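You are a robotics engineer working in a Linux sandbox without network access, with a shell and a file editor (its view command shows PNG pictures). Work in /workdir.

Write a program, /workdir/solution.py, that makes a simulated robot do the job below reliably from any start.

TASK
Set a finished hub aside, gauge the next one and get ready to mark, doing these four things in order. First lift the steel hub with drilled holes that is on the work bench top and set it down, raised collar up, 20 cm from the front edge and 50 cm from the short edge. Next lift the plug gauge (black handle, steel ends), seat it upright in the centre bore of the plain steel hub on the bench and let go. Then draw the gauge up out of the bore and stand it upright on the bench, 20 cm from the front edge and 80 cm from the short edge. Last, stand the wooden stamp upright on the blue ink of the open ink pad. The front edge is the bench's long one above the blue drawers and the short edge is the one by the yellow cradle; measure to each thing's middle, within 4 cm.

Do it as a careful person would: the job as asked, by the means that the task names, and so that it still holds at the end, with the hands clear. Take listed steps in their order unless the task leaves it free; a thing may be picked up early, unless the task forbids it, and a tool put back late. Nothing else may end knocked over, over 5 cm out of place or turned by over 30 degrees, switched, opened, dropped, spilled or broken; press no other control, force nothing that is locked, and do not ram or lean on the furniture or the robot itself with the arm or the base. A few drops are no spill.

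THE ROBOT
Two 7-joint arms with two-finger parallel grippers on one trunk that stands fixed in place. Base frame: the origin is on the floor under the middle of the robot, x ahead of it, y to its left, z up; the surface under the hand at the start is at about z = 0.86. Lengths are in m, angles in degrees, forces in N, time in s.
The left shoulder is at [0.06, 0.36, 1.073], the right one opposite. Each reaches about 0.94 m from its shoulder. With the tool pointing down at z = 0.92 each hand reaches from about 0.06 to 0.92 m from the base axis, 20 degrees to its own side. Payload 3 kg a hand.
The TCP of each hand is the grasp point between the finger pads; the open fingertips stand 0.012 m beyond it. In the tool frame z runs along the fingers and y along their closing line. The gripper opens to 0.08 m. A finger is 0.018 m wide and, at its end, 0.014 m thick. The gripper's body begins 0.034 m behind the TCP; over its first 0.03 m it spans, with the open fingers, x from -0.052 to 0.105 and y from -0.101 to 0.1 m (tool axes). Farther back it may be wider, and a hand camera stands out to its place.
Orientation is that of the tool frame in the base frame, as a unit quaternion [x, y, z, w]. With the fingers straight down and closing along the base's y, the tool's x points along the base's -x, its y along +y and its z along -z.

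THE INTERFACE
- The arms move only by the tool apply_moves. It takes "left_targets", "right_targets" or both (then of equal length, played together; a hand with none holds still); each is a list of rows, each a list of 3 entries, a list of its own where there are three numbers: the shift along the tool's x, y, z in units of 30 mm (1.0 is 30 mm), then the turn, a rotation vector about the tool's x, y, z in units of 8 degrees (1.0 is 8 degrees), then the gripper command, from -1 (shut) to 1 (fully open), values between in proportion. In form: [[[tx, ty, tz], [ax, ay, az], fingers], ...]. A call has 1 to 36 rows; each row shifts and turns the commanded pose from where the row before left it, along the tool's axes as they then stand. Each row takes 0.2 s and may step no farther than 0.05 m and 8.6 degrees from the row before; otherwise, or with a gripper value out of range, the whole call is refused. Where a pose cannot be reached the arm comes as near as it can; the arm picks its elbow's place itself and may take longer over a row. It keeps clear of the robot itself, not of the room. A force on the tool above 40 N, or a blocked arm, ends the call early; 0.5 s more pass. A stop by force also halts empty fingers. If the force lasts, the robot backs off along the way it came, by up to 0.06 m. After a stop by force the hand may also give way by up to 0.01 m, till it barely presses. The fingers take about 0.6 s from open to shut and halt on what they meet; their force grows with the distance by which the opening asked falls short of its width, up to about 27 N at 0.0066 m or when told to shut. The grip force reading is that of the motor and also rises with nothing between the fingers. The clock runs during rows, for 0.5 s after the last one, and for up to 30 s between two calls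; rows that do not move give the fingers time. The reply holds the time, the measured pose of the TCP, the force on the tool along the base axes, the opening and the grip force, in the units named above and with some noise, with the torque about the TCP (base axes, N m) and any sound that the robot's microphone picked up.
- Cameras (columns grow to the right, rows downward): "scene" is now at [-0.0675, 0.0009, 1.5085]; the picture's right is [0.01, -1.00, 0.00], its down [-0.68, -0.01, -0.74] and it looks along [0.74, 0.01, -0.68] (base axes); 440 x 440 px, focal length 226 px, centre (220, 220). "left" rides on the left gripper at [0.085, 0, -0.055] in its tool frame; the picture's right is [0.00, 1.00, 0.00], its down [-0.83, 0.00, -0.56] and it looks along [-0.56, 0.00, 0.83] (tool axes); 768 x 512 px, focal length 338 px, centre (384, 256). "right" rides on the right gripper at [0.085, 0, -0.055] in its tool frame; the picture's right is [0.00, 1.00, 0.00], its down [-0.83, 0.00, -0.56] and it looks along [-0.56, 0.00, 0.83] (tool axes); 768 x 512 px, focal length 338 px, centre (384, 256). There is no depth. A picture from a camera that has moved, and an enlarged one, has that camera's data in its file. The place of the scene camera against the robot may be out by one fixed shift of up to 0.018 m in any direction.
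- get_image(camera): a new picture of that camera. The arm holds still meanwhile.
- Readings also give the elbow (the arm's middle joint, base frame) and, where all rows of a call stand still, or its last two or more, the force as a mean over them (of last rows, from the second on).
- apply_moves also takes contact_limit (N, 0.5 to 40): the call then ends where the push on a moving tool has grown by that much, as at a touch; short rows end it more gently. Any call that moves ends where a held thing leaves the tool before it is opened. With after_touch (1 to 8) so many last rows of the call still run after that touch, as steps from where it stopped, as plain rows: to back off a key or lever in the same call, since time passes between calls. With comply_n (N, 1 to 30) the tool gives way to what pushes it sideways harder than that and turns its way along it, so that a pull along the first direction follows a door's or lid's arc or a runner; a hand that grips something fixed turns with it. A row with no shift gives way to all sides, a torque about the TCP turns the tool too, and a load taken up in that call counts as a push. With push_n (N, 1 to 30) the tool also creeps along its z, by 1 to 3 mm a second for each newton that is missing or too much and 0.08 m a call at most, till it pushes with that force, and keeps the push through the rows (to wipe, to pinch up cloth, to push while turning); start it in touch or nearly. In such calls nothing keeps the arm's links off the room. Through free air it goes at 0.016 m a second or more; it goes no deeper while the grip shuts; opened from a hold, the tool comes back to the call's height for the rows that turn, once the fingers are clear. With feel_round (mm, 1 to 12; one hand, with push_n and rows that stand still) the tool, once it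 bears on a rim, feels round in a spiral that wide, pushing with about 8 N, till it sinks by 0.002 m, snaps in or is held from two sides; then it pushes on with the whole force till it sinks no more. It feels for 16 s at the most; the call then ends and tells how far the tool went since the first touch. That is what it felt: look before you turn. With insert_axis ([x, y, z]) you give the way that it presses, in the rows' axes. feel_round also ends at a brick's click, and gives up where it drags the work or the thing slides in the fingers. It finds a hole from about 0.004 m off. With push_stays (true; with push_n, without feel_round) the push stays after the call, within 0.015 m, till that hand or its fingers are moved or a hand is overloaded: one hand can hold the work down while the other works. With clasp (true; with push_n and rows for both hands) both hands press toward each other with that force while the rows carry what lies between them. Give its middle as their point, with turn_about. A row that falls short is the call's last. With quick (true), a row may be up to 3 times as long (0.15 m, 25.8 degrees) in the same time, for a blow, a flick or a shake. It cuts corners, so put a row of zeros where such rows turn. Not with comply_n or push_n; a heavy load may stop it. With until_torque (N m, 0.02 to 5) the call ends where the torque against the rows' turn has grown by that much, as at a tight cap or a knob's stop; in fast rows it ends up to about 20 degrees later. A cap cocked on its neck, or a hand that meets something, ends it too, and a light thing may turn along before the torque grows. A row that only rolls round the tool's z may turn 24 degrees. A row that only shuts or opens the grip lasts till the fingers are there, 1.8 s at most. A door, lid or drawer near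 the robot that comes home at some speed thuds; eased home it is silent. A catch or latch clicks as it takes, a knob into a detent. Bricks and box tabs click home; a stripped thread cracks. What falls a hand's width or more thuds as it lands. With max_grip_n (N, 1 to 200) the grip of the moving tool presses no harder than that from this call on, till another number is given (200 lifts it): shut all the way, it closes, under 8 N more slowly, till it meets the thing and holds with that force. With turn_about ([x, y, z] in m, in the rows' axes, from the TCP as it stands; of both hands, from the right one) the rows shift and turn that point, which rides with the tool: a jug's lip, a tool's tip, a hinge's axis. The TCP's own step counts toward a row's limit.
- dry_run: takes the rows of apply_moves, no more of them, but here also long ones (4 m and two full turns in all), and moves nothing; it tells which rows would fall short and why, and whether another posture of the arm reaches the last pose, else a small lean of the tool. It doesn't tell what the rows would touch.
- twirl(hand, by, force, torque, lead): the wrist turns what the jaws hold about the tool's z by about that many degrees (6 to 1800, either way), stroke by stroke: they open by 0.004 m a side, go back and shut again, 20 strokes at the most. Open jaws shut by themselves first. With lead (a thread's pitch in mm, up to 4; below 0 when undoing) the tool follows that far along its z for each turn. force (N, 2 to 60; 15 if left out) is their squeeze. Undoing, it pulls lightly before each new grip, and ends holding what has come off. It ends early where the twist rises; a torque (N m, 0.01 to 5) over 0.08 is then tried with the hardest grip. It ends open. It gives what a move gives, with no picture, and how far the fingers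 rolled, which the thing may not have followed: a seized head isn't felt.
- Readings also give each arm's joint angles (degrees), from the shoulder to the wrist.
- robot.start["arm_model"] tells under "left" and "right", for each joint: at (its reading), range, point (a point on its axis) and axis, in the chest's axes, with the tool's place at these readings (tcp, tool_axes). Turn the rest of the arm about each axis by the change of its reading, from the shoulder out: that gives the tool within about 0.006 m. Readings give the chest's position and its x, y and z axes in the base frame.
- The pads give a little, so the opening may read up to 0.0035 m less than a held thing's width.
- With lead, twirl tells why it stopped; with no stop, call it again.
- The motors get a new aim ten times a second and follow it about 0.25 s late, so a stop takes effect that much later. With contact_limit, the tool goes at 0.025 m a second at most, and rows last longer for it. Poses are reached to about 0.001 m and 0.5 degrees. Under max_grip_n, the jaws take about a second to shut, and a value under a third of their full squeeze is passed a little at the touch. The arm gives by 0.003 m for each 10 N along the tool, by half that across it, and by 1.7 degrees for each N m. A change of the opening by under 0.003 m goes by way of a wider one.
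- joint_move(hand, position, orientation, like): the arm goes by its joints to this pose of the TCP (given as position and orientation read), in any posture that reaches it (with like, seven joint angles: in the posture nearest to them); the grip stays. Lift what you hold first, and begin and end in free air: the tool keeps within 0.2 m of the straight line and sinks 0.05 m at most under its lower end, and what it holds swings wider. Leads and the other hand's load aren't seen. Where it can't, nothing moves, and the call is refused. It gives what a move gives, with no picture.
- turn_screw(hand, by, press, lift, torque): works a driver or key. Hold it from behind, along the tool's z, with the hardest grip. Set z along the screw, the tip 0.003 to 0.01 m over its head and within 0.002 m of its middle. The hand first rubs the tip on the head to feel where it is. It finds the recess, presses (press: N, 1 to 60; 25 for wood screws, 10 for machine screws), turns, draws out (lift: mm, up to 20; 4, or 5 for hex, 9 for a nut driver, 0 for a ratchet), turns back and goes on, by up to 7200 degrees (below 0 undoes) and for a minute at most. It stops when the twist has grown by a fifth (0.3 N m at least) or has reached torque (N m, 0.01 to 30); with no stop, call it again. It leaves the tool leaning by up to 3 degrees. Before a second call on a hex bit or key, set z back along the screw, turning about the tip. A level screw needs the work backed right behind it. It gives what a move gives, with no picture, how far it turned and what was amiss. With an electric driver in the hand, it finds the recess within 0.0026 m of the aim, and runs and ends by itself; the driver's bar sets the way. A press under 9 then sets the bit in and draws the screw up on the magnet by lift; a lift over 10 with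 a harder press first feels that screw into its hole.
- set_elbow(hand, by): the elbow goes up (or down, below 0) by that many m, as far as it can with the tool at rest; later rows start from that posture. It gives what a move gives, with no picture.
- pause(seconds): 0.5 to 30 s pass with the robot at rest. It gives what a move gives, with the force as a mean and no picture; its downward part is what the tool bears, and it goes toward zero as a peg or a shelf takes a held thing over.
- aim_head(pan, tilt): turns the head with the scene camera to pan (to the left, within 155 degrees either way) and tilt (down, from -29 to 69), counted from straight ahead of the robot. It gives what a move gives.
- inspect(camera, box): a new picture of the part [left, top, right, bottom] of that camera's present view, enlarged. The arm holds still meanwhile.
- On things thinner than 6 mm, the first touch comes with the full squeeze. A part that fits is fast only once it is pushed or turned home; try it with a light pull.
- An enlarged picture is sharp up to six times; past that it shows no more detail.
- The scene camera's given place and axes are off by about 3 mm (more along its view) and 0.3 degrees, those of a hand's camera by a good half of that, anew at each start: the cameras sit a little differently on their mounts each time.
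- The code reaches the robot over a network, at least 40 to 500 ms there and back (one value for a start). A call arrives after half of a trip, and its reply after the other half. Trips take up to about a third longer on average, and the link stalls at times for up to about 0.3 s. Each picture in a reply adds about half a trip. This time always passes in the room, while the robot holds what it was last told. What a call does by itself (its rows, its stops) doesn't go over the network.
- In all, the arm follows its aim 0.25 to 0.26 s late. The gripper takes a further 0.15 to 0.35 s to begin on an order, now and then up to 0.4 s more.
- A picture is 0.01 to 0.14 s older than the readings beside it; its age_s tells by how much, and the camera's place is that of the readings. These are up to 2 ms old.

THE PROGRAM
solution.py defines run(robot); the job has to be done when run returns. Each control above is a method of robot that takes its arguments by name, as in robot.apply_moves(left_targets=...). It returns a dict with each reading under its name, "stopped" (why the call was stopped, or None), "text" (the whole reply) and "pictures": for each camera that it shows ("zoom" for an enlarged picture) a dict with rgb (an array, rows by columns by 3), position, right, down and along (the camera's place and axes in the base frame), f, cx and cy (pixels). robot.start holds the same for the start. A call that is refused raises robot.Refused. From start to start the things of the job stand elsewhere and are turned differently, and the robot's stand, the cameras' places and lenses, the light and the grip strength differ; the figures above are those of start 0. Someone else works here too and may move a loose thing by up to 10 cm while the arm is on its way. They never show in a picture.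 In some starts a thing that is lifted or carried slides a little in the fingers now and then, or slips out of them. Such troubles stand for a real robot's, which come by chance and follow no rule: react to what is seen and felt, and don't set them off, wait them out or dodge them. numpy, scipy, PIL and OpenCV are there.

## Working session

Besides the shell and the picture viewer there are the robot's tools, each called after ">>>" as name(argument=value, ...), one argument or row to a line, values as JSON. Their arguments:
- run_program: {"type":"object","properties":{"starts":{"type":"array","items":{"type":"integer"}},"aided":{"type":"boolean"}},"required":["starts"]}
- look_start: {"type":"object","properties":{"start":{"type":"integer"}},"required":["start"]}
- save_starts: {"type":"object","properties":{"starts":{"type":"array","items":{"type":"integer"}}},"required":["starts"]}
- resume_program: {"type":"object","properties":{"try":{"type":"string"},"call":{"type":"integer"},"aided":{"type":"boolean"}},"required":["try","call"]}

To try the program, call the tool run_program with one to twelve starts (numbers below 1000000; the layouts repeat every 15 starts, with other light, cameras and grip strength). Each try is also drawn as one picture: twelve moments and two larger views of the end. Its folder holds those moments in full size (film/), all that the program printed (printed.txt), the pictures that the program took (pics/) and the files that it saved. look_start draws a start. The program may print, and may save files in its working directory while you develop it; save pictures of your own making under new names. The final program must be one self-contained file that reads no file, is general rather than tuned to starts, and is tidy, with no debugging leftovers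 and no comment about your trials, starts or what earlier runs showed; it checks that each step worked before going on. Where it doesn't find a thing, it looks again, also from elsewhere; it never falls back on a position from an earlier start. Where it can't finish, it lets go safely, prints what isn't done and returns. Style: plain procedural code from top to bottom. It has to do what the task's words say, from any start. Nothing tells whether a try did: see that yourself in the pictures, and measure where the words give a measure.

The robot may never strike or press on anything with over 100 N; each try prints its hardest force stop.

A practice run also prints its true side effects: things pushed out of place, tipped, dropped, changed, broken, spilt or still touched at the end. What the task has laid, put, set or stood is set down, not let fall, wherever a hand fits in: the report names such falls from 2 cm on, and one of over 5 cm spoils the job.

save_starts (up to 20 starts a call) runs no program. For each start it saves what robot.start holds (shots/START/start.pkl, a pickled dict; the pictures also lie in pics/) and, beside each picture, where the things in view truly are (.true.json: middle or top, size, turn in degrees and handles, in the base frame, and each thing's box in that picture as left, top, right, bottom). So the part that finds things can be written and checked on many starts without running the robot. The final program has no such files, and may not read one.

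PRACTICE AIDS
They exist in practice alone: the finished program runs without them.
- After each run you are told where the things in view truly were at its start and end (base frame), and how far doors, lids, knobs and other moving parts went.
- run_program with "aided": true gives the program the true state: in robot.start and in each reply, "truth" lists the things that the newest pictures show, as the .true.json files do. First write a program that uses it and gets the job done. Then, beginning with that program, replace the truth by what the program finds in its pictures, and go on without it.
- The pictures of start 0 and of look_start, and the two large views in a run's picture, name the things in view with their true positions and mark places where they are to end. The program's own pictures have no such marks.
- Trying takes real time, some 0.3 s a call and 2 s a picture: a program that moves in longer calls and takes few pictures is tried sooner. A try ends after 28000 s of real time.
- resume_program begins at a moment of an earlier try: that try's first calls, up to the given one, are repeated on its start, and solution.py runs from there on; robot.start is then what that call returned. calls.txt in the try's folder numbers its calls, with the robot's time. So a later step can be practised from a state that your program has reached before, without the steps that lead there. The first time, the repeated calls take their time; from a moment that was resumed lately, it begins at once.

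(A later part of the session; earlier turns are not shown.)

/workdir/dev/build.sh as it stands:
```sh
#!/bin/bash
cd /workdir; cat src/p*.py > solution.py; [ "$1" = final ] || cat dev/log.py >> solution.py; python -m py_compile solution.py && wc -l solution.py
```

```bash
cd /workdir && cat src/p7_steps.py
```

```text
# ---------------------------------------------------------------- handling

def between_pads(job, hand, name):
    """A thing's pose in the tool frame once the pads have centred it and, but for a ball knob, squared it."""
    origin, rotation = compose(inverse(measured(job, hand)), thing_pose(job, name))
    gripped = (origin + GRIPS[name]["height"] * rotation[:, 2]) * (1, 0, 1)
    if name != "stamp":
        rotation = turn_onto(rotation[:, 2], rotation[:, 2] * (1, 0, 1)) @ rotation
    return gripped - GRIPS[name]["height"] * rotation[:, 2], rotation


def close_in(job, name, plan):
    """Come at a thing, looking at it twice on the way, and grip it. False if it has been moved."""
    hand, hover = plan["hand"], backed_off(plan["grasp"])
    planned_axis = thing_pose(job, name)[1][:, 2]
    follow(job, {hand: travel_path(job["arms"][hand], job["aim"][hand], hover) + [hover]})
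    for share in (0.45, 0.0):
        find_again(job, name, take_view(job, hand))
        grasp = (grip_point(job, name), plan["grasp"][1])
        if (flat_distance(grasp[0], plan["grasp"][0]) > 0.015
                or angle_between(thing_pose(job, name)[1][:, 2], planned_axis) > 12):
            move(job, hand, hover)
            return False
        if share:
            move_exactly(job, hand, shifted(grasp, share * (hover[0] - plan["grasp"][0])), 0.015)
    set_grip(job, hand, -GRIPS[name]["hold"])
    if move_exactly(job, hand, grasp, 0.006, contact_limit=8):
        raise Trouble(f"the fingers met something on their way to the {name}")
    job["held"] = {"hand": hand, "name": name, "pose": between_pads(job, hand, name)}
    set_grip(job, hand, GRIPS[name]["hold"])
    if abs(finger_gap(job, hand) - GRIPS[name]["gap"]) > 0.007:
        let_go(job, hand)
        raise Trouble(f"the fingers have the {name} by the wrong part")
    return True


def pick_up(job, name, target_of):
    """Grip a thing so that the hand can take it to its target; a lying one is stood up first.

    Returns that hand.
    """
    for _ in range(6):
        plan = plan_transfer(job, name, target_of())
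        if plan is None:
            raise Trouble(f"no clear way to move the {name}")
        job["failed grasps"].append(plan["grasp"])
        if close_in(job, name, plan):
            job["failed grasps"].clear()
            hand = plan["hand"]
            if upright(job, name):
                return hand
            follow(job, {hand: raising_path(job["aim"][hand], held_pose(job), *plan["raising"])})
            look_at_held(job)
            check_standing(job, hand, name, put_aside(job), 0.05)
    raise Trouble(f"the {name} does not stay in place")


def carry(job, target, short=0.0):
    """Take the held thing to just above a target, or that far short of it."""
    hand, name = job["held"]["hand"], job["held"]["name"]
    start = {"hand": hand, "grasp": job["aim"][hand], "angles": joint_angles(job, hand),
             "held": job["held"]["pose"], "middle": held_pose(job)[0], "cost": 0.0}
    for route in best_carries(job, name, [start], target)[:8]:
        if in_reach(job, hand, route["carry"] + route["ending"]):
            path = [pose for pose in route["carry"] if flat_distance(pose[0], route["carry"][-1][0]) >= short]
            follow(job, {hand: path + path[-1:]})
            return
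    raise Trouble(f"no clear way to carry the {name}")


def look_at_held(job):
    """Measure how the gauge or the stamp sits in the fingers; gives the view with it masked."""
    hand, name = job["held"]["hand"], job["held"]["name"]
    view = take_view(job, hand)
    fit, hulls = (fit_held_gauge, gauge_hulls) if name == "gauge" else (fit_held_stamp, stamp_hulls)
    pose, score = fit(view, *compose(view["pose"], job["held"]["pose"]))
    if score < 0.25:
        raise Trouble(f"the {name} is not seen in the fingers")
    job["held"]["pose"] = compose(inverse(view["pose"]), pose)
    covered = cv2.dilate(silhouette(view, hulls(*pose)), np.ones((9, 9)))
    view = make_view(view["picture"], view["gap"], job["lens"][hand])
    view["free"] *= 1 - covered
    return view


def standing_at(job, place, spin=0.0):
    """The tool's pose in which the held thing stands upright at a place."""
    rotation = held_pose(job)[1]
    return compose((place, turn(UP, spin) @ turn_onto(rotation[:, 2], UP) @ rotation), inverse(job["held"]["pose"]))


def lower(job, place):
    """Lower the held thing onto a place, slowly at the end, until it is borne. Returns how far above it that was."""
    hand, name = job["held"]["hand"], job["held"]["name"]
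    if held_pose(job)[0][2] > place[2] + 0.02:
        move(job, hand, standing_at(job, place + 0.018 * UP), 0.004, contact_limit=GRIPS[name]["touch"])
    for _ in range(2):
        if not move(job, hand, standing_at(job, place - 0.014 * UP), 0.001, contact_limit=GRIPS[name]["touch"]):
            raise Trouble(f"nothing bears the {name}")
        if held_pose(job)[0][2] < place[2] + 0.012:
            break
    return held_pose(job)[0][2] - place[2]


def set_down(job, target, spin=0.0):
    """Level the held thing above a target, lower it until it is borne, and let go."""
    hand, name = job["held"]["hand"], job["held"]["name"]
    move(job, hand, standing_at(job, target["place"] + target["above"] * UP, spin), 0.01)
    if lower(job, target["place"]) > 0.018:
        raise Trouble(f"the {name} met something on its way down")
    let_go(job, hand)


def put_aside(job):
    """Stand the held thing on the nearest free part of the bench. Returns that place."""
    target = bench_target(job, job["held"]["name"], held_pose(job)[0], 0.21)
    carry(job, target)
    set_down(job, target)
    return target["place"]


def let_go(job, hand):
    """Release the grip and draw the hand back, so that it sees what it has left."""
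    held, job["held"] = job["held"], None
    if held:
        set_grip(job, hand, -GRIPS[held["name"]]["hold"])
        follow(job, {hand: [job["aim"][hand]] * 2})
    follow(job, {hand: way_out(job, hand, held and held["name"])})
    set_grip(job, hand, OPEN)


def check_standing(job, hand, name, place, tolerance):
    """Look whether a thing that was let go stands at a place. Returns the view."""
    floor = place[2] - BENCH_Z
    job["things"][name] = {"origin": place, "rotation": np.eye(3), "floors": [(floor, floor)]}
    view = take_view(job, hand)
    if find_again(job, name, view) > tolerance or not upright(job, name):
        raise Trouble(f"the {name} does not stand where it should")
    return view


# ---------------------------------------------------------------- the four steps

SAFE_PULL = 15.0

# Distances from the bench's front edge and from its short edge.
GOALS = {"drilled hub": (0.2, 0.5), "gauge": (0.2, 0.8)}

# Where, by the same measure, the gauge changes hands if no arm reaches both it and the bore.
BETWEEN_ARMS = (0.33, 0.82)


def goal_of(job, name):
    return bench_point(job["bench"], *GOALS[name])


def set_hub_aside(job):
    def target_of():
        return bench_target(job, "drilled hub", goal_of(job, "drilled hub"), 0.02)

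    hand = pick_up(job, "drilled hub", target_of)
    target = target_of()
    move(job, hand, shifted(job["aim"][hand], target["above"] * UP), 0.005)
    if borne_weight(job, hand) < 22:
        raise Trouble("the hub does not hang on the hand")
    carry(job, target)
    set_down(job, target)
    check_standing(job, hand, "drilled hub", target["place"], 0.018)


def bore_target(job):
    return {"place": job["things"]["plain hub"]["origin"], "on": ["plain hub"], "above": OVER_COLLAR}


def plug_height(job):
    return held_pose(job)[0][2] - BENCH_Z


def in_bore(job):
    """Whether the held gauge's plug is inside the plain hub's bore."""
    hub = job["things"].get("plain hub")
    return bool(hub) and plug_height(job) < 0.031 and flat_distance(held_pose(job)[0], hub["origin"]) < 0.015


def rocking(job):
    """A path that rocks the held gauge round a narrow cone about its foot, which undoes a wedge."""
    foot = held_pose(job)[0]
    level = standing_at(job, foot)
    leans = 1.5 * np.sqrt(np.sin(np.linspace(0, np.pi, 20)[1:-1]))
    return [swing(level, foot, heading(60 * index), [lean])[0] for index, lean in enumerate(leans)] + [level]


def draw_up(job, hand):
    """Raise the gauge above the collar, out of the bore with no more pull than the pads can bear."""
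    pull, wedged = 7.0, False
    for _ in range(12):
        if not in_bore(job):
            move(job, hand, standing_at(job, on_bench(held_pose(job)[0], OVER_COLLAR)), 0.008)
            return
        before = plug_height(job)
        if wedged:
            creep(job, hand, rocking(job), 2 - pull)
        else:
            creep(job, hand, [job["aim"][hand]] * 6, -pull, comply_n=1)
        spare = SAFE_PULL + job["reading"][hand + "_wrist_force"][2]
        stalled = plug_height(job) - before < 0.004
        wedged = stalled and spare < 3 and not wedged
        if stalled:
            pull = float(np.clip(pull + spare, 5, SAFE_PULL))
    raise Trouble("the gauge sticks in the bore")


def stand_gauge(job, wish, reach):
    """Lift the gauge, from the bore or the bench, and stand it on the bench near a wished place."""
    hand = pick_up(job, "gauge", lambda: bench_target(job, "gauge", wish, reach))
    target = bench_target(job, "gauge", wish, reach)
    if in_bore(job):
        draw_up(job, hand)
        look_at_held(job)
        draw_up(job, hand)
    carry(job, target)
    look_at_held(job)
    set_down(job, target)
    check_standing(job, hand, "gauge", target["place"], 0.018)


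def look_at_bore(job, hand):
    """Hold the gauge beside the plain hub's collar and measure both. Returns the bore's place."""
    for _ in range(4):
        target = bore_target(job)
        if flat_distance(held_pose(job)[0], target["place"]) > 0.1:
            carry(job, target, 0.08)
        side, fingers = job["aim"][hand][1][:, 1], job["aim"][hand][1][:, 2]
        aside = 0.066 * side * np.sign(side @ (held_pose(job)[0] - target["place"]))
        place = target["place"] + target["above"] * UP + aside - 0.085 * fingers * (1, 1, 0)
        move(job, hand, standing_at(job, place), 0.012)
        view = look_at_held(job)
        if find_again(job, "plain hub", view) < 0.03:
            return fit_bore(view, job["things"]["plain hub"]["origin"])
    raise Trouble("the plain hub does not stay in place")


def try_bore(job, hand, place):
    """Lower the gauge into the bore, taken to be at that place, rocking it in where it wedges."""
    for height in (0.042, 0.038):
        if move_exactly(job, hand, standing_at(job, place + height * UP), 0.012, contact_limit=4):
            return
    move(job, hand, shifted(job["aim"][hand], -0.044 * UP), 0.003, contact_limit=8, comply_n=1)
    for _ in range(4):
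        if in_bore(job) and plug_height(job) > 0.003:
            creep(job, hand, rocking(job), 10)


def gauge_the_hub(job):
    if upright(job, "gauge") and plan_transfer(job, "gauge", bore_target(job)) is None:
        stand_gauge(job, bench_point(job["bench"], *BETWEEN_ARMS), 0.07)
    hand = pick_up(job, "gauge", lambda: bore_target(job))
    draw_up(job, hand)
    for radius, first in ((0.0015, 0), (0.0015, 60), (0.003, 30)):
        bore = look_at_bore(job, hand)
        draw_up(job, hand)
        for nudge in [np.zeros(3)] + [radius * heading(first + way) for way in (0, 120, 240)]:
            try_bore(job, hand, bore + nudge)
            height = plug_height(job)
            if height <= 0.003:
                let_go(job, hand)
                check_standing(job, hand, "gauge", bore, 0.005)
                return
            draw_up(job, hand)
            if not 0.031 < height < 0.037:
                break
    raise Trouble("the gauge does not go into the bore")


def put_gauge_back(job):
    stand_gauge(job, goal_of(job, "gauge"), 0.02)


def ink_target(job):
    origin, rotation = thing_pose(job, "ink")
    return {"place": origin, "on": ["ink"], "above": 0.024, "along": bearing(rotation[:, 0])}


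def stamp_on_ink(job, tolerance):
    origin, rotation = compose(inverse(thing_pose(job, "ink")), thing_pose(job, "stamp"))
    corners = origin + (box_corners((-1, 1), (-1, 1), (0,)) * STAMP_BASE) @ rotation.T
    return upright(job, "stamp") and np.all(np.abs(corners[:, :2]) < np.array(INK_SIZE) / 2 + tolerance)


def ink_the_stamp(job):
    hand = pick_up(job, "stamp", lambda: ink_target(job))
    for _ in range(4):
        carry(job, ink_target(job))
        moved = find_again(job, "ink", look_at_held(job))
        target = ink_target(job)
        askew = (target["along"] - bearing(held_pose(job)[1][:, 0]) + 90) % 180 - 90
        if moved < 0.02 and abs(askew) < 25:
            break
    else:
        raise Trouble("the ink pad does not stay in place")
    set_down(job, target, askew - np.clip(askew, -10, 10))
    find_again(job, "ink", check_standing(job, hand, "stamp", target["place"], 0.03))
    if not stamp_on_ink(job, 0.0):
        raise Trouble("the stamp is not wholly on the ink")


def in_place(job, name):
    """Whether the last survey showed a thing upright where it is to end."""
    if name in job["unseen"] or not upright(job, name):
        return False
    if name == "stamp":
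        return stamp_on_ink(job, 0.008)
    return flat_distance(job["things"][name]["origin"], goal_of(job, name)) < 0.035


def clear_hands(job):
    """Set down whatever is held, open the fingers and take the hands away."""
    for put_down in (put_aside, lambda job: lower(job, on_bench(held_pose(job)[0]))):
        try:
            if job["held"] and not (job["held"]["name"] == "gauge" and in_bore(job)):
                put_down(job)
        except (Trouble, job["robot"].Refused) as trouble:
            print("While setting down:", trouble)
    for hand in 2 * sorted(HANDS, key=lambda hand: job["aim"][hand][0][2]):
        try:
            if job["held"] or job["grip"][hand] == SHUT or job["aim"][hand][0][2] < BENCH_Z + 0.16:
                let_go(job, hand)
            park(job, hand)
        except (Trouble, job["robot"].Refused) as trouble:
            print("While drawing back:", trouble)


# Each step's words, its procedure, the things that it needs and the thing that it leaves in its last place.
STEPS = [("set the drilled hub aside", set_hub_aside, ["drilled hub"], "drilled hub"),
         ("seat the gauge in the plain hub", gauge_the_hub, ["gauge", "plain hub"], None),
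         ("stand the gauge on the bench", put_gauge_back, ["gauge"], "gauge"),
         ("stand the stamp on the ink", ink_the_stamp, ["stamp", "ink"], "stamp")]


def attempt(job, words, step, needed):
    """Carry out a step, looking over the bench and starting it anew after any trouble."""
    for retry in range(10):
        try:
            if retry or any(name in job["unseen"] for name in needed):
                survey(job, needed)
            step(job)
            return True
        except (Trouble, job["robot"].Refused) as trouble:
            print(f"Trying to {words}: {trouble}")
            clear_hands(job)
    return False


def undone_steps(job):
    """Look over the result. Returns the steps that are not seen to hold."""
    placing = [step for step in STEPS if step[3]]
    clear_hands(job)
    try:
        survey(job, [step[3] for step in placing])
    except (Trouble, job["robot"].Refused) as trouble:
        print("While looking over the result:", trouble)
    return [step for step in placing if not in_place(job, step[3])]


def run(robot):
    start = robot.start
    job = {"robot": robot, "reading": start, "held": None, "things": {}, "unseen": THINGS, "surveys": 0,
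           "field": np.ones(MAP_SHAPE, np.float32), "failed grasps": [],
           "grip": dict.fromkeys(HANDS, OPEN), "arms": {hand: read_arm(start, hand) for hand in HANDS}}
    job["aim"] = {hand: (measured(job, hand)[0], job["arms"][hand]["tool"]) for hand in HANDS}
    job["lens"] = {hand: new_lens(start["pictures"][hand], job["aim"][hand]) for hand in HANDS}
    to_do = list(STEPS)
    for _ in range(3):
        while to_do and attempt(job, *to_do[0][:3]):
            to_do.pop(0)
        if to_do:
            break
        to_do = undone_steps(job)
        if not to_do:
            break
    clear_hands(job)
    print("Not done: " + "; ".join(step[0] for step in to_do) if to_do else "All four steps are done.")
```

```bash
cd /workdir && cp -r src src_v47 && dev/build.sh final && awk 'length>120' solution.py | wc -l && grep -nE "open\(|pickle|truth|import " solution.py; python -m pyflakes solution.py 2>&1 | head; cp solution.py final_v47.py; cat dev/scan2.sh; ls runs | tail -5
```

```text
1754 solution.py
0
6:import itertools
8:import cv2
9:import numpy as np
10:from scipy import ndimage
11:from scipy.spatial.transform import Rotation
python3.13: No module named pyflakes
#!/bin/bash
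for d in "$@"; do echo "== $d"; grep -E "While testing|WAYOUT|REACH|UNSEEN|dry: [lr]|SAY While (dr|set)" $d/log.txt | cut -c1-130 | uniq -w 40; grep -E "TRUTH (bore|rubber)" $d/log.txt | awk '{t=$NF; sub(/\)/,"",t); if (t+0>20) print}' | sed 's/.*TRUTH //; s/([^>]*->//' | cut -c1-100; grep PLAN $d/log.txt | awk '{for(i=1;i<=NF;i++) if($i=="cost" && $(i+1)>4) print}'; done
056_start13
056_start14
056_start2
056_start4
056_start8
```

>>> run_program(
  starts=[104,105,106,107,108,109,110,111],
)

```text
start 104: the program ran to its end; ended at 278 s after 118 calls; force stops 0; side effects: none; picture: runs/057_start104/film.png
truly, at the start (base frame, m): drilled steel hub middle [0.645, 0.223, 0.877], turned -59.0 degrees; work bench top [0.79, -0.25, 0.86], turned -90.0 degrees; bore plug gauge middle [0.875, 0.076, 0.93], turned -148.0 degrees; hub bore top [0.711, -0.24, 0.86], turned -93.0 degrees; rubber stamp middle [0.513, -0.12, 0.899], turned 54.0 degrees; ink pad top [0.469, -0.401, 0.874], turned 56.0 degrees; plain steel hub middle [0.711, -0.24, 0.877], turned -53.0 degrees; ink pad middle [0.439, -0.381, 0.868], turned 56.0 degrees; left bench drawer middle [0.541, 0.25, 0.731], slid to 0.0 (shut 0.0, open 0.34)
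truly, at the end (base frame, m): drilled steel hub middle [0.573, 0.319, 0.877], turned -59.0 degrees; work bench top [0.79, -0.25, 0.86], turned -90.0 degrees; bore plug gauge middle [0.571, 0.021, 0.93], turned -151.0 degrees; hub bore top [0.711, -0.24, 0.86], turned -93.0 degrees; rubber stamp middle [0.47, -0.405, 0.913], turned 56.0 degrees; ink pad top [0.469, -0.401, 0.874], turned 56.0 degrees; ink pad middle [0.439, -0.381, 0.868], turned 56.0 degrees
truly, parts that move: left bench drawer slides from 0 (shut) to 340 (open) mm: 0 at the start, 0 to 0 on the way, 0 at the end; small spray bottle trigger turns from 0 (shut) to 20 (open) degrees: -0 at the start, -0 to -0 on the way, -0 at the end; right bench drawer slides from 0 (shut) to 340 (open) mm: 0 at the start, 0 to 0 on the way, 0 at the end; feeder index button slides from 0 (shut) to 4 (open) mm: -0 at the start, -0 to -0 on the way, -0 at the end; mark button slides from 0 (shut) to 4 (open) mm: -0 at the start, -0 to -0 on the way, -0 at the end
All four steps are done.

start 105: the program ran to its end; ended at 590 s after 204 calls; force stops 0; side effects: none; picture: runs/057_start105/film.png
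truly, at the start (base frame, m): drilled steel hub middle [0.75, 0.333, 0.877], turned 69.0 degrees; work bench top [0.69, -0.25, 0.86], turned -90.0 degrees; bore plug gauge middle [0.824, 0.102, 0.93], turned 59.0 degrees; hub bore top [0.653, -0.084, 0.86], turned 131.0 degrees; rubber stamp middle [0.468, -0.107, 0.899], turned 14.0 degrees; ink pad top [0.493, -0.527, 0.874], turned -48.0 degrees; plain steel hub middle [0.653, -0.084, 0.877], turned 171.0 degrees; wire brush middle [0.94, 0.27, 0.88], turned -87.0 degrees; ink pad middle [0.52, -0.503, 0.868], turned -48.0 degrees; left bench drawer middle [0.441, 0.25, 0.731], slid to 0.0 (shut 0.0, open 0.34)
truly, at the end (base frame, m): drilled steel hub middle [0.472, 0.32, 0.877], turned 68.0 degrees; work bench top [0.69, -0.25, 0.86], turned -90.0 degrees; bore plug gauge middle [0.792, 0.06, 0.883], turned 134.0 degrees; hub bore top [0.653, -0.084, 0.86], turned 131.0 degrees; rubber stamp middle [0.468, -0.107, 0.899], turned 14.0 degrees; ink pad top [0.493, -0.527, 0.874], turned -48.0 degrees; ink pad middle [0.52, -0.503, 0.868], turned -48.0 degrees; feeder index button middle [0.675, -0.645, 0.93], slid to -0.0 (shut 0.0, open 0.004)
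truly, parts that move: left bench drawer slides from 0 (shut) to 340 (open) mm: 0 at the start, 0 to 0 on the way, 0 at the end; feeder index button slides from 0 (shut) to 4 (open) mm: -0 at the start, -0 to -0 on the way, -0 at the end; small spray bottle trigger turns from 0 (shut) to 20 (open) degrees: -0 at the start, -0 to -0 on the way, -0 at the end
Trying to seat the gauge in the plain hub: the gauge is not in the fingers
Trying to seat the gauge in the plain hub: no clear way to move the gauge
Trying to seat the gauge in the plain hub: no clear way to move the gauge
Trying to seat the gauge in the plain hub: no clear way to move the gauge
Trying to seat the gauge in the plain hub: no clear way to move the gauge
Trying to seat the gauge in the plain hub: no clear way to move the gauge
Trying to seat the gauge in the plain hub: no clear way to move the gauge
Trying to seat the gauge in the plain hub: no clear way to move the gauge
Trying to seat the gauge in the plain hub: no clear way to move the gauge
Trying to seat the gauge in the plain hub: no clear way to move the gauge
Not done: seat the gauge in the plain hub; stand the gauge on the bench; stand the stamp on the ink

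start 106: the program ran to its end; ended at 271 s after 117 calls; force stops 0; side effects: none; picture: runs/057_start106/film.png
truly, at the start (base frame, m): drilled steel hub middle [0.736, 0.253, 0.877], turned -172.0 degrees; work bench top [0.79, -0.3, 0.86], turned -90.0 degrees; bore plug gauge middle [0.786, 0.044, 0.93], turned -93.0 degrees; hub bore top [0.753, -0.224, 0.86], turned 64.0 degrees; rubber stamp middle [0.555, -0.226, 0.899], turned 116.0 degrees; ink pad top [0.496, -0.422, 0.874], turned -21.0 degrees; ink pad middle [0.509, -0.388, 0.868], turned -21.0 degrees; plain steel hub middle [0.753, -0.224, 0.877], turned 104.0 degrees; left bench drawer middle [0.541, 0.2, 0.731], slid to 0.0 (shut 0.0, open 0.34)
truly, at the end (base frame, m): drilled steel hub middle [0.57, 0.272, 0.877], turned -171.0 degrees; work bench top [0.79, -0.3, 0.86], turned -90.0 degrees; bore plug gauge middle [0.57, -0.03, 0.93], turned -93.0 degrees; hub bore top [0.753, -0.224, 0.86], turned 64.0 degrees; rubber stamp middle [0.494, -0.425, 0.913], turned 159.0 degrees; ink pad top [0.496, -0.422, 0.874], turned -21.0 degrees; ink pad middle [0.509, -0.388, 0.868], turned -21.0 degrees
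truly, parts that move: left bench drawer slides from 0 (shut) to 340 (open) mm: 0 at the start, 0 to 0 on the way, 0 at the end; small spray bottle trigger turns from 0 (shut) to 20 (open) degrees: -0 at the start, -0 to -0 on the way, -0 at the end; right bench drawer slides from 0 (shut) to 340 (open) mm: 0 at the start, 0 to 0 on the way, 0 at the end
All four steps are done.

start 107: the program ran to its end; ended at 327 s after 120 calls; force stops 0; side effects: none; picture: runs/057_start107/film.png
truly, at the start (base frame, m): drilled steel hub middle [0.657, 0.223, 0.877], turned 36.0 degrees; work bench top [0.64, -0.25, 0.86], turned -90.0 degrees; bore plug gauge middle [0.888, -0.098, 0.93], turned -170.0 degrees; hub bore top [0.653, -0.14, 0.86], turned 16.0 degrees; rubber stamp middle [0.338, -0.24, 0.899], turned -26.0 degrees; ink pad top [0.356, -0.373, 0.874], turned -121.0 degrees; ink pad middle [0.387, -0.392, 0.868], turned -121.0 degrees; plain steel hub middle [0.653, -0.14, 0.877], turned 56.0 degrees; small spray bottle trigger middle [0.861, 0.02, 1.04], turned to -0.0 degrees (shut 0.0, open 20.0); left bench drawer middle [0.391, 0.25, 0.731], slid to 0.0 (shut 0.0, open 0.34); feeder index button middle [0.625, -0.645, 0.93], slid to -0.0 (shut 0.0, open 0.004); wire brush middle [0.89, 0.27, 0.88], turned -87.0 degrees; right bench drawer middle [0.391, -0.47, 0.731], slid to 0.0 (shut 0.0, open 0.34)
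truly, at the end (base frame, m): drilled steel hub middle [0.42, 0.317, 0.877], turned 36.0 degrees; work bench top [0.64, -0.25, 0.86], turned -90.0 degrees; bore plug gauge middle [0.419, 0.018, 0.93], turned -171.0 degrees; hub bore top [0.653, -0.14, 0.86], turned 16.0 degrees; rubber stamp middle [0.353, -0.374, 0.913], turned 61.0 degrees; ink pad top [0.356, -0.373, 0.874], turned -121.0 degrees; feeder index button middle [0.625, -0.645, 0.93], slid to -0.0 (shut 0.0, open 0.004); ink pad middle [0.387, -0.392, 0.868], turned -121.0 degrees; mark button middle [0.625, -0.718, 0.93], slid to -0.0 (shut 0.0, open 0.004)
truly, parts that move: small spray bottle trigger turns from 0 (shut) to 20 (open) degrees: -0 at the start, -0 to -0 on the way, -0 at the end; left bench drawer slides from 0 (shut) to 340 (open) mm: 0 at the start, 0 to 0 on the way, 0 at the end; feeder index button slides from 0 (shut) to 4 (open) mm: -0 at the start, -0 to -0 on the way, -0 at the end; right bench drawer slides from 0 (shut) to 340 (open) mm: 0 at the start, 0 to 0 on the way, 0 at the end; mark button slides from 0 (shut) to 4 (open) mm: -0 at the start, -0 to -0 on the way, -0 at the end
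All four steps are done.

start 108: the program ran to its end; ended at 433 s after 165 calls; force stops 0; side effects: none; picture: runs/057_start108/film.png
truly, at the start (base frame, m): drilled steel hub middle [0.848, 0.31, 0.877], turned 163.0 degrees; work bench top [0.79, -0.25, 0.86], turned -90.0 degrees; bore plug gauge middle [0.63, 0.1, 0.93], turned 108.0 degrees; hub bore top [0.798, -0.013, 0.86], turned -37.0 degrees; rubber stamp middle [0.418, -0.103, 0.899], turned 98.0 degrees; ink pad top [0.659, -0.375, 0.874], turned 112.0 degrees; ink pad middle [0.625, -0.389, 0.868], turned 112.0 degrees; plain steel hub middle [0.798, -0.013, 0.877], turned 3.0 degrees
truly, at the end (base frame, m): drilled steel hub middle [0.573, 0.321, 0.877], turned 162.0 degrees; work bench top [0.79, -0.25, 0.86], turned -90.0 degrees; bore plug gauge middle [0.572, 0.021, 0.93], turned -134.0 degrees; hub bore top [0.798, -0.013, 0.86], turned -37.0 degrees; rubber stamp middle [0.651, -0.376, 0.913], turned 112.0 degrees; ink pad top [0.659, -0.375, 0.874], turned 112.0 degrees
truly, parts that move: small spray bottle trigger turns from 0 (shut) to 20 (open) degrees: -0 at the start, -0 to -0 on the way, -0 at the end; left bench drawer slides from 0 (shut) to 340 (open) mm: 0 at the start, 0 to 0 on the way, 0 at the end; right bench drawer slides from 0 (shut) to 340 (open) mm: 0 at the start, 0 to 0 on the way, 0 at the end; feeder index button slides from 0 (shut) to 4 (open) mm: -0 at the start, -0 to -0 on the way, -0 at the end; mark button slides from 0 (shut) to 4 (open) mm: -0 at the start, -0 to -0 on the way, -0 at the end; reset button slides from 0 (shut) to 4 (open) mm: -0 at the start, -0 to -0 on the way, -0 at the end
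Trying to stand the gauge on the bench: the gauge is not in the fingers
All four steps are done.

start 109: the program ran to its end; ended at 293 s after 119 calls; force stops 0; side effects: none; picture: runs/057_start109/film.png
truly, at the start (base frame, m): drilled steel hub middle [0.715, 0.107, 0.877], turned -144.0 degrees; work bench top [0.69, -0.3, 0.86], turned -90.0 degrees; bore plug gauge middle [0.529, 0.099, 0.93], turned 7.0 degrees; hub bore top [0.7, -0.247, 0.86], turned -126.0 degrees; rubber stamp middle [0.421, -0.172, 0.899], turned 111.0 degrees; ink pad top [0.599, -0.42, 0.874], turned 156.0 degrees; ink pad middle [0.584, -0.453, 0.868], turned 156.0 degrees; plain steel hub middle [0.7, -0.247, 0.877], turned -86.0 degrees; feeder index button middle [0.675, -0.695, 0.93], slid to -0.0 (shut 0.0, open 0.004)
truly, at the end (base frame, m): drilled steel hub middle [0.47, 0.267, 0.877], turned -143.0 degrees; work bench top [0.69, -0.3, 0.86], turned -90.0 degrees; bore plug gauge middle [0.469, -0.033, 0.93], turned 6.0 degrees; hub bore top [0.7, -0.247, 0.86], turned -126.0 degrees; rubber stamp middle [0.596, -0.419, 0.913], turned -23.0 degrees; ink pad top [0.599, -0.42, 0.874], turned 156.0 degrees
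truly, parts that move: feeder index button slides from 0 (shut) to 4 (open) mm: -0 at the start, -0 to -0 on the way, -0 at the end; small spray bottle trigger turns from 0 (shut) to 20 (open) degrees: -0 at the start, -0 to -0 on the way, -0 at the end; left bench drawer slides from 0 (shut) to 340 (open) mm: 0 at the start, 0 to 0 on the way, 0 at the end; right bench drawer slides from 0 (shut) to 340 (open) mm: 0 at the start, 0 to 0 on the way, 0 at the end; mark button slides from 0 (shut) to 4 (open) mm: -0 at the start, -0 to -0 on the way, -0 at the end
All four steps are done.

start 110: the program ran to its end; ended at 436 s after 181 calls; force stops 0; side effects: none; picture: runs/057_start110/film.png
truly, at the start (base frame, m): drilled steel hub middle [0.626, 0.317, 0.877], turned 86.0 degrees; work bench top [0.74, -0.25, 0.86], turned -90.0 degrees; bore plug gauge middle [0.65, 0.035, 0.93], turned 14.0 degrees; hub bore top [0.716, -0.12, 0.86], turned 59.0 degrees; rubber stamp middle [0.526, -0.118, 0.899], turned -122.0 degrees; ink pad top [0.396, -0.155, 0.874], turned 17.0 degrees; ink pad middle [0.385, -0.12, 0.868], turned 17.0 degrees; plain steel hub middle [0.716, -0.12, 0.877], turned 99.0 degrees; left bench drawer middle [0.491, 0.25, 0.731], slid to 0.0 (shut 0.0, open 0.34)
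truly, at the end (base frame, m): drilled steel hub middle [0.523, 0.321, 0.877], turned 87.0 degrees; work bench top [0.74, -0.25, 0.86], turned -90.0 degrees; bore plug gauge middle [0.521, 0.021, 0.93], turned 10.0 degrees; hub bore top [0.716, -0.12, 0.86], turned 59.0 degrees; rubber stamp middle [0.397, -0.155, 0.913], turned 16.0 degrees; ink pad top [0.396, -0.155, 0.874], turned 17.0 degrees
truly, parts that move: left bench drawer slides from 0 (shut) to 340 (open) mm: 0 at the start, 0 to 0 on the way, 0 at the end; small spray bottle trigger turns from 0 (shut) to 20 (open) degrees: -0 at the start, -0 to -0 on the way, -0 at the end; right bench drawer slides from 0 (shut) to 340 (open) mm: 0 at the start, 0 to 0 on the way, 0 at the end
Trying to seat the gauge in the plain hub: the gauge is not in the fingers
Trying to seat the gauge in the plain hub: the gauge is not in the fingers
All four steps are done.

start 111: the program ran to its end; ended at 292 s after 116 calls; force stops 0; side effects: none; picture: runs/057_start111/film.png
truly, at the start (base frame, m): drilled steel hub middle [0.727, 0.317, 0.877], turned 166.0 degrees; work bench top [0.79, -0.2, 0.86], turned -90.0 degrees; bore plug gauge middle [0.657, 0.076, 0.93], turned 14.0 degrees; hub bore top [0.814, -0.182, 0.86], turned 46.0 degrees; rubber stamp middle [0.441, -0.065, 0.899], turned -88.0 degrees; ink pad top [0.518, -0.4, 0.874], turned 89.0 degrees; ink pad middle [0.482, -0.399, 0.868], turned 89.0 degrees; plain steel hub middle [0.814, -0.182, 0.877], turned 86.0 degrees; left bench drawer middle [0.541, 0.3, 0.731], slid to 0.0 (shut 0.0, open 0.34); right bench drawer middle [0.541, -0.42, 0.731], slid to 0.0 (shut 0.0, open 0.34)
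truly, at the end (base frame, m): drilled steel hub middle [0.571, 0.367, 0.877], turned 165.0 degrees; work bench top [0.79, -0.2, 0.86], turned -90.0 degrees; bore plug gauge middle [0.57, 0.067, 0.93], turned 14.0 degrees; hub bore top [0.814, -0.182, 0.86], turned 46.0 degrees; rubber stamp middle [0.515, -0.4, 0.913], turned -92.0 degrees; ink pad top [0.518, -0.4, 0.874], turned 89.0 degrees; ink pad middle [0.482, -0.399, 0.868], turned 89.0 degrees
truly, parts that move: left bench drawer slides from 0 (shut) to 340 (open) mm: 0 at the start, 0 to 0 on the way, 0 at the end; right bench drawer slides from 0 (shut) to 340 (open) mm: 0 at the start, 0 to 0 on the way, 0 at the end; small spray bottle trigger turns from 0 (shut) to 20 (open) degrees: -0 at the start, -0 to -0 on the way, -0 at the end; feeder index button slides from 0 (shut) to 4 (open) mm: -0 at the start, -0 to -0 on the way, -0 at the end
All four steps are done.
```

View /workdir/runs/057_start105/film.png

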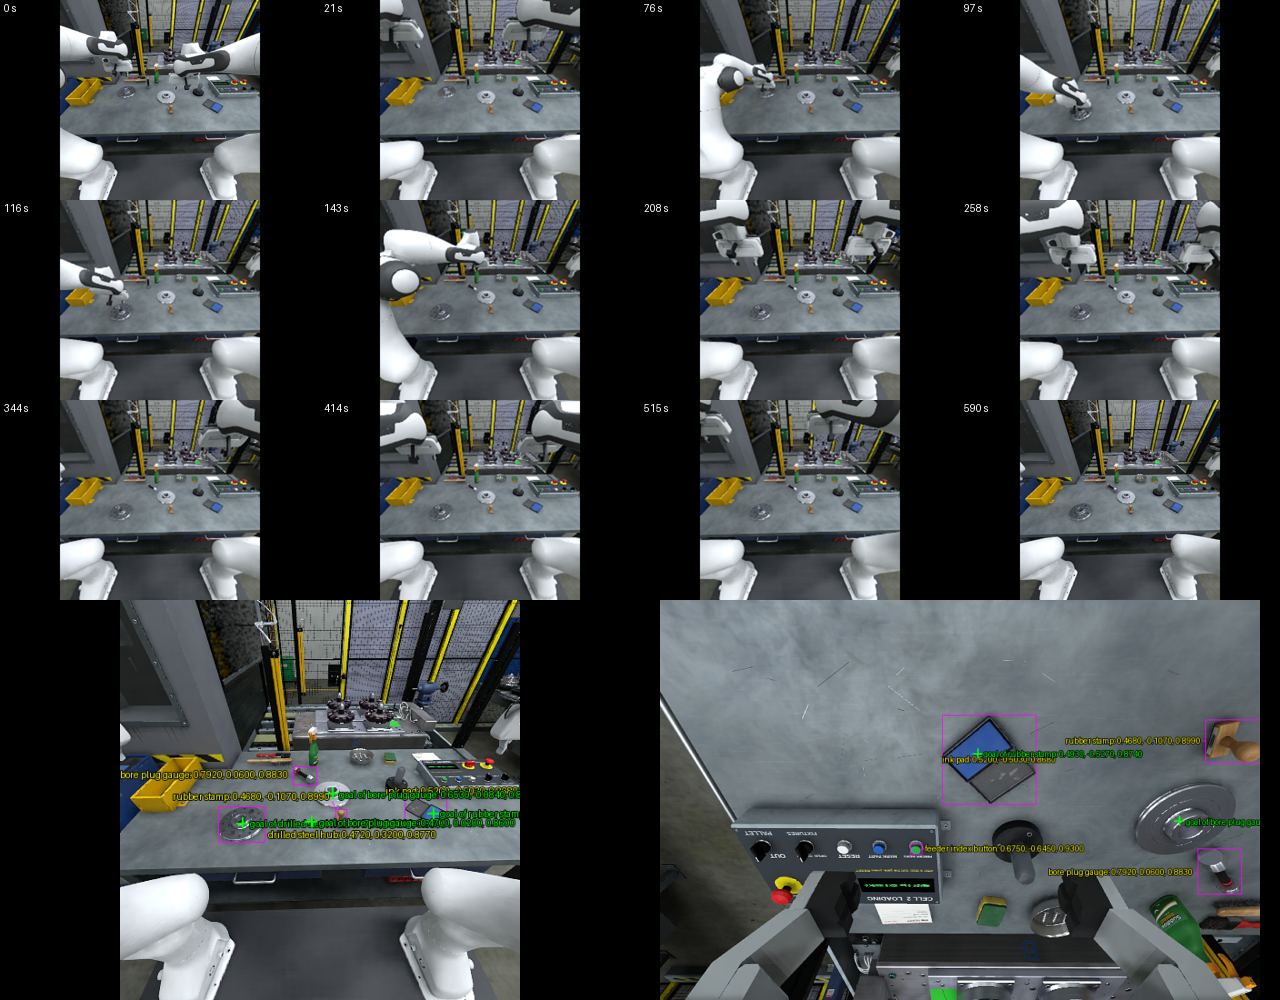

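```bash
cd /workdir && ls runs/057_start105 runs/057_start105/film; ls runs/057_start105/pics | wc -l; sed -n 20,75p runs/057_start105/calls.txt | cut -c1-170; cat dev/log.py
```

```text
runs/057_start105:
calls.txt
film
film.png
pics
printed.txt
solution.py

runs/057_start105/film:
00_0s.png
01_21s.png
02_76s.png
03_97s.png
04_116s.png
05_143s.png
06_208s.png
07_258s.png
08_344s.png
09_414s.png
10_515s.png
11_590s.png
216
20 64.1 s apply_moves
21 64.5 s get_image
22 66.6 s apply_moves
23 69.5 s apply_moves
24 76.1 s apply_moves
25 81.5 s apply_moves
26 82.9 s pause
27 83.6 s dry_run
28 89.9 s apply_moves
29 92.8 s apply_moves
30 96.3 s apply_moves
31 101.4 s apply_moves
32 103.1 s apply_moves
33 104.3 s apply_moves
34 107.5 s apply_moves
35 109.2 s apply_moves
36 109.6 s get_image
37 112.9 s dry_run
38 115.8 s dry_run
39 121.3 s apply_moves
40 121.7 s get_image
41 124.1 s apply_moves
42 124.5 s get_image
43 128.4 s apply_moves
44 130.5 s apply_moves
45 132.8 s apply_moves
46 133.4 s dry_run
47 137.1 s apply_moves
48 139.0 s pause
49 142.7 s apply_moves
50 144.4 s apply_moves
51 150.3 s apply_moves
52 154.2 s apply_moves
53 154.6 s get_image
54 155.2 s get_image
55 159.5 s apply_moves
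56 159.9 s get_image
57 160.5 s get_image
58 163.6 s apply_moves
59 164.0 s get_image
60 164.6 s get_image
61 167.0 s apply_moves
62 167.4 s get_image
63 168.0 s get_image
64 170.5 s apply_moves
65 171.0 s get_image
66 171.6 s get_image
67 193.7 s apply_moves
68 197.2 s apply_moves
69 202.2 s apply_moves
70 202.6 s get_image
71 203.2 s get_image
72 207.5 s apply_moves
73 207.9 s get_image
74 208.5 s get_image
75 211.6 s apply_moves


# ================= dev logging (not part of the final program)
import pickle as _pk, builtins as _b, time as _time
def _log(*a):
    with open('log.txt', 'a') as f: _b.print(*a, file=f)
def print(*a):
    _log('SAY', *a); _b.print(*a)
_run = run
class _Spy:
    def __init__(self, robot):
        self.r = robot; self.start = robot.start; self.Refused = robot.Refused; self.truth = {}; self.n = 0; self.calls = 0; self.t = 0
        self.see(robot.start, quiet=True)
    def see(self, reply, quiet=False):
        for t in reply.get('truth', []):
            k = t['name'] + ('_top' if 'top' in t else '')
            if k not in ('drilled steel hub', 'plain steel hub', 'bore plug gauge', 'rubber stamp', 'ink pad_top'): continue
            v = (t.get('centre', t.get('top')), t.get('yaw'), t.get('tilt'))
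            o = self.truth.get(k)
            if o and not quiet and (np.linalg.norm(np.subtract(o[0], v[0])) > 0.0015 or abs((o[2] or 0) - (v[2] or 0)) > 1): _log('      TRUTH', k, o, '->', v)
            self.truth[k] = v
    def __getattr__(self, name):
        def call(**k):
            reply = getattr(self.r, name)(**k); self.calls += 1
            if name == 'get_image':
                self.n += 1; self.see(reply)
                h = k['camera']
                if _JOB and 'field' in _JOB[0]:
                    _pk.dump(dict(picture=reply['pictures'][h], truth=dict(self.truth), lens=_JOB[0]['lens'][h], gap=finger_gap(_JOB[0], h), held=_JOB[0]['held'], things=_JOB[0]['things']), open(f'v{self.n:02d}.pkl', 'wb'))
            elif name == 'dry_run':
                if 'every row' not in reply['text']: _log('      dry:', reply['text'][:230])
            else:
                self.t = reply['t']
                if 'out of reach' in reply['text']: _log('      dry: REACH', [l for l in reply['text'].split('\n') if 'out of reach' in l])
                if name == 'joint_move': _log('   JM', k['hand'], reply['t'], reply[k['hand'] + '_position'], reply[k['hand'] + '_joint angles'], reply['text'][:150])
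                for h in HANDS:
                    if h + '_targets' in k and len([x for x in k if 'targets' in x]) == 1 or name == 'pause' and _JOB[0]['held'] and _JOB[0]['held']['hand'] == h:
                        _log(f"   #{self.calls} t={reply['t']} {h[0]} n={len(k.get(h+'_targets',[]))} {k.get('contact_limit','')}{' P%s'%k['push_n'] if 'push_n' in k else ''}{' C' if 'comply_n' in k else ''} {np.round(np.array(reply[h+'_position'])*1000,1)} F{np.round(reply.get(h+'_mean force', reply[h+'_wrist_force']),1)} gap {reply[h+'_finger_gap']*1000:.1f} N{reply[h+'_grip_force']:.0f} {_short(reply['stopped'])}", [(x, reply[x]) for x in reply if 'sound' in x or 'hear' in x] or '')
            return reply
        return call
_JOB = []
def _short(t): return '' if not t else 'TOUCH' + t.split()[3] if 'as much as was asked' in t else 'STOP ' + t[:110]
_fit_bore = fit_bore
def fit_bore(view, origin):
    b = _fit_bore(view, origin); tr = _JOB[0]['robot'].truth.get('plain steel hub')
    _log('  BORE', np.round(b * 1000, 1), 'err', np.round((b[:2] - tr[0][:2]) * 1000, 1) if tr else ''); return b
_TN = {'drilled hub': 'drilled steel hub', 'plain hub': 'plain steel hub', 'gauge': 'bore plug gauge', 'stamp': 'rubber stamp', 'ink': 'ink pad_top'}
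_survey = survey
def survey(job, wanted):
    _JOB[:] = [job]
    _survey(job, wanted)
    _log('SURVEY', {n: (np.round(t['origin'][:2], 3).tolist(), round(float(t['rotation'][2, 2]), 1), round(t['score'], 2)) for n, t in job['things'].items()}, np.round(job['bench']['corner'], 3), 'UNSEEN' if job['unseen'] else '', job['unseen'])
    _pk.dump({k: v for k, v in job.items() if k not in ('robot',)}, open(f"job{job['robot'].n:02d}.pkl", 'wb'))
_find_again = find_again
def find_again(job, name, view):
    d = _find_again(job, name, view); t = job['things'][name]; tr = job['robot'].truth.get(_TN[name])
    _log(f"  SEE v{job['robot'].n:02d} {name} {np.round(t['origin'], 4)} moved {d*1000:.1f} score {t['score']:.2f}", 'err', np.round((t['origin'][:2] - tr[0][:2]) * 1000, 1) if tr else '')
    return d
_look_at_held = look_at_held
def look_at_held(job):
    before = job['held']['pose']; v = _look_at_held(job); after = job['held']['pose']; n = job['held']['name']
    a, b = compose(v['pose'], before), compose(v['pose'], after); tr = job['robot'].truth.get(_TN[n])
    _log(f"  HELD v{job['robot'].n:02d} {n} shift {np.round((b[0]-a[0])*1000,1)} tilt {angle_between(b[1][:,2],UP):.1f}", 'err', np.round((b[0] + b[1][:, 2] * (0.07 if n == 'gauge' else 0.039) - tr[0]) * 1000, 1) if tr else '', tr)
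    return v
_way_out = way_out
def way_out(job, hand, name):
    p = _way_out(job, hand, name); d = p[-1][0] - job['aim'][hand][0]; b = backed_off(job['aim'][hand])[0] - job['aim'][hand][0]
    share = (d[:2] @ b[:2]) / max(b[:2] @ b[:2], 1e-9)
    if np.linalg.norm(d - b - 0.015 * UP) > 0.001: _log('      dry: WAYOUT', hand, name, np.round(d * 1000), 'lean', round(angle_between(job['aim'][hand][1][:, 2], -UP)), 'share', round(share, 1))
    return p
_plan_transfer = plan_transfer
def plan_transfer(job, name, target):
    p = _plan_transfer(job, name, target)
    _log('PLAN', name, p and f"{p['hand']} cost {p['cost']:.1f} lean {angle_between(p['grasp'][1][:,2],-UP):.0f} cam {bearing(p['grasp'][1][:,0]):.0f} q{np.round(np.degrees(p['angles'])).astype(int)}")
    return p
def run(robot):
    np.set_printoptions(suppress=True, linewidth=200)
    spy = _Spy(robot); t0 = _time.process_time(); _run(spy); import resource; _log('CPU', round(_time.process_time() - t0), 'MB', resource.getrusage(resource.RUSAGE_SELF).ru_maxrss >> 10); _log('END t', spy.t, 'calls', spy.calls, 'pics', spy.n)
```

```bash
cd /workdir && ls runs/057_start105/pics | head -50; cat dev/mock.py | head -60; cat dev/drops.py; cat dev/resume.py
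```

```text
000_left.json
000_left.png
000_right.json
000_right.png
000_scene.json
000_scene.png
002_left.json
002_left.png
003_right.json
003_right.png
006_left.json
006_left.png
007_right.json
007_right.png
010_left.json
010_left.png
011_right.json
011_right.png
013_left.json
013_left.png
014_right.json
014_right.png
017_left.json
017_left.png
018_right.json
018_right.png
024_left.json
024_left.png
026_left.json
026_left.png
048_left.json
048_left.png
053_left.json
053_left.png
056_left.json
056_left.png
070_left.json
070_left.png
071_right.json
071_right.png
073_left.json
073_left.png
074_right.json
074_right.png
077_left.json
077_left.png
078_right.json
078_right.png
080_left.json
080_left.png
exec(open('/workdir/dev/load.py').read())
import os
TN={'drilled hub':'drilled steel hub','plain hub':'plain steel hub','gauge':'bore plug gauge','stamp':'rubber stamp'}
class Mock:
    class Refused(Exception): pass
    def __init__(s,n):
        s.n=n; s.start=pickle.load(open(f'/workdir/shots/{n}/start.pkl','rb')); s.t=0; s.calls=0
        s.arms={h:read_arm(s.start,h) for h in HANDS}; s.q={h:np.radians(s.start[h+'_joint angles']) for h in HANDS}
        s.pose={h:(np.array(s.start[h+'_position']),s.arms[h]['tool']) for h in HANDS}; s.g={h:1 for h in HANDS}; s.held=None; s.world=None; s.hook=None
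    def read(s,stopped=None):
        r={'t':s.t,'stopped':stopped,'text':''}
        for h in HANDS:
            hd=s.held if s.held and s.held[0]==h else None; w={'drilled hub':29,'gauge':8,'stamp':.6}[hd[1]] if hd else 0
            r.update({h+'_position':s.pose[h][0].tolist(),h+'_orientation':Rotation.from_matrix(s.pose[h][1]).as_quat().tolist(),h+'_joint angles':np.degrees(s.q[h]).tolist(),
              h+'_finger_gap':GRIPS[hd[1]]['gap'] if hd else 0.04*(s.g[h]+1),h+'_grip_force':25 if s.g[h]<0 else 0,h+'_wrist_force':[0,0,-w],h+'_mean force':[0,0,-w]})
        return r
    def pause(s,seconds): s.t+=seconds; return s.read()
    def dry_run(s,**k): return {'text':'every row'}
    def joint_move(s,hand,**k): s.q[hand]=np.radians(s.start[hand+'_joint angles']); [s.step(hand) for _ in range(20)]; return s.read()
    def step(s,h):
        q,_,e=track(s.arms[h],s.q[h][None],s.pose[h][0][None],s.pose[h][1][None]); s.q[h]=q[0]; return e[0]
    def apply_moves(s,**k):
        s.calls+=1; s.t+=0.6
        for h in HANDS:
            rows=k.get(h+'_targets',[]); worst=0; assert len(rows)<=36
            for sh,ro,g in rows:
                assert np.linalg.norm(sh)*0.03<=0.05 and np.linalg.norm(ro)*8<=8.6,(sh,ro)
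                s.t+=0.2; s.pose[h]=compose(s.pose[h],(np.array(sh)*0.03,Rotation.from_rotvec(np.array(ro)*8,degrees=True).as_matrix()))
                if 'push_n' in k: s.pose[h]=shifted(s.pose[h],s.pose[h][1]@k['insert_axis']*0.002)
                worst=max(worst,s.step(h))
                if g!=s.g[h]:
                    s.g[h]=g
                    if s.held and s.held[0]==h: s.held=None
                    else:
                        for n in GRIPS:
                            o,R=s.world[n]
                            if g==GRIPS[n]['hold'] and np.linalg.norm(o+GRIPS[n]['height']*R[:,2]-s.pose[h][0])<0.006: s.held=(h,n,compose(inverse(s.pose[h]),(o,R)))
                if s.held and s.held[0]==h:
                    n=s.held[1]; s.world[n]=compose(s.pose[h],s.held[2]); o=s.world[n][0]
                    floor=BENCH_Z+(0.014 if n=='stamp' and flat_distance(o,s.world['ink'][0])<0.03 else 0)
                    if o[2]<floor-1e-4 and 'contact_limit' in k:
                        s.pose[h]=shifted(s.pose[h],(floor-o[2])*UP); s.world[n]=compose(s.pose[h],s.held[2]); return s.read('as much as was asked')
            if worst>0.006: print('   (miss',round(worst,3),h,')')
        if s.hook: s.hook(s)
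        return s.read()
_real_survey=survey
def survey(job,wanted):
    m=job['robot']; cache=f'/workdir/data/map{m.n}.pkl'
    if 'bench' not in job:
        if not os.path.exists(cache) or os.environ.get('FRESH'):
            global survey_views
            V,_,lens=_sv(m.n); keep=survey_views; j=dict(job,lens=lens,field=None,surveys=1); survey_views=lambda job,offset:dict(zip(HANDS,[v[:1]+v for v in V])); _real_survey(j,THINGS); survey_views=keep
            pickle.dump({k:j[k] for k in ('field','bench','things')},open(cache,'wb'))
        job.update(pickle.load(open(cache,'rb')))
        m.world=m.world or {n:(t['origin'],t['rotation']) for n,t in job['things'].items()}
    for *positions,lean in SURVEY:
        follow(job,{h:line(job['arms'][h],job['aim'][h],(np.array(p),tool_rotation(0,lean))) for h,p in zip(HANDS,positions)})
    job['unseen']=[]
    job['things']={n:{'origin':o,'rotation':R,'floors':[(0,0)]} for n,(o,R) in m.world.items()}
_sv=survey_views

# ---- dev: let the gauge and the stamp fall during a carry
_rng2 = np.random.default_rng(int(_time.time() * 1000) % 100000); _left = {'gauge': 2, 'stamp': 2}; _follow = follow; _carry = carry; _in_carry = []
def carry(job, target, short=0.0):
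    _in_carry.append(1)
    try: _carry(job, target, short)
    finally: _in_carry.pop()
def follow(job, paths, **options):
    held = job['held']
    if _in_carry and held and _left.get(held['name'], 0) and len(paths[held['hand']]) > 7 and len(paths[held['hand']]) > 10:
        hand = held['hand']; path = paths[hand][:36]; k = int(np.clip(len(path) * _rng2.uniform(0.3, 0.65), 1, len(path) - 5)); _left[held['name']] -= 1
        part = path[:k + 6]; rows = rows_along(job['aim'][hand], part, SHUT)
        for r in rows[k:]: r[2] = (GRIPS[held['name']]['gap'] + 0.006) / 0.04 - 1
        _log('SAY While testing: drop', held['name'], np.round(part[k][0], 3))
        job['reading'] = job['robot'].apply_moves(**{hand + '_targets': rows}); job['aim'][hand] = measured(job, hand)
        return _follow(job, {hand: [job['aim'][hand]] * 5})
    return _follow(job, paths, **options)

def load_job(robot, folder, jobfile, vfile=None, grips=None):
    np.set_printoptions(suppress=True, precision=2, linewidth=200)
    job = _pk.load(open(f'/workdir/runs/{folder}/{jobfile}.pkl', 'rb'))
    spy = _Spy(robot); job.update(robot=spy, reading=robot.start); _JOB[:] = [job]
    if vfile:
        d = _pk.load(open(f'/workdir/runs/{folder}/{vfile}.pkl', 'rb')); job.update(held=d['held'], things=d['things'])
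    if 'left_position' not in robot.start: job['reading'] = robot.pause(seconds=0.5)
    job['aim'] = {h: measured(job, h) for h in HANDS}
    job['grip'] = dict(dict.fromkeys(HANDS, OPEN), **(grips or {}))
    return job
```

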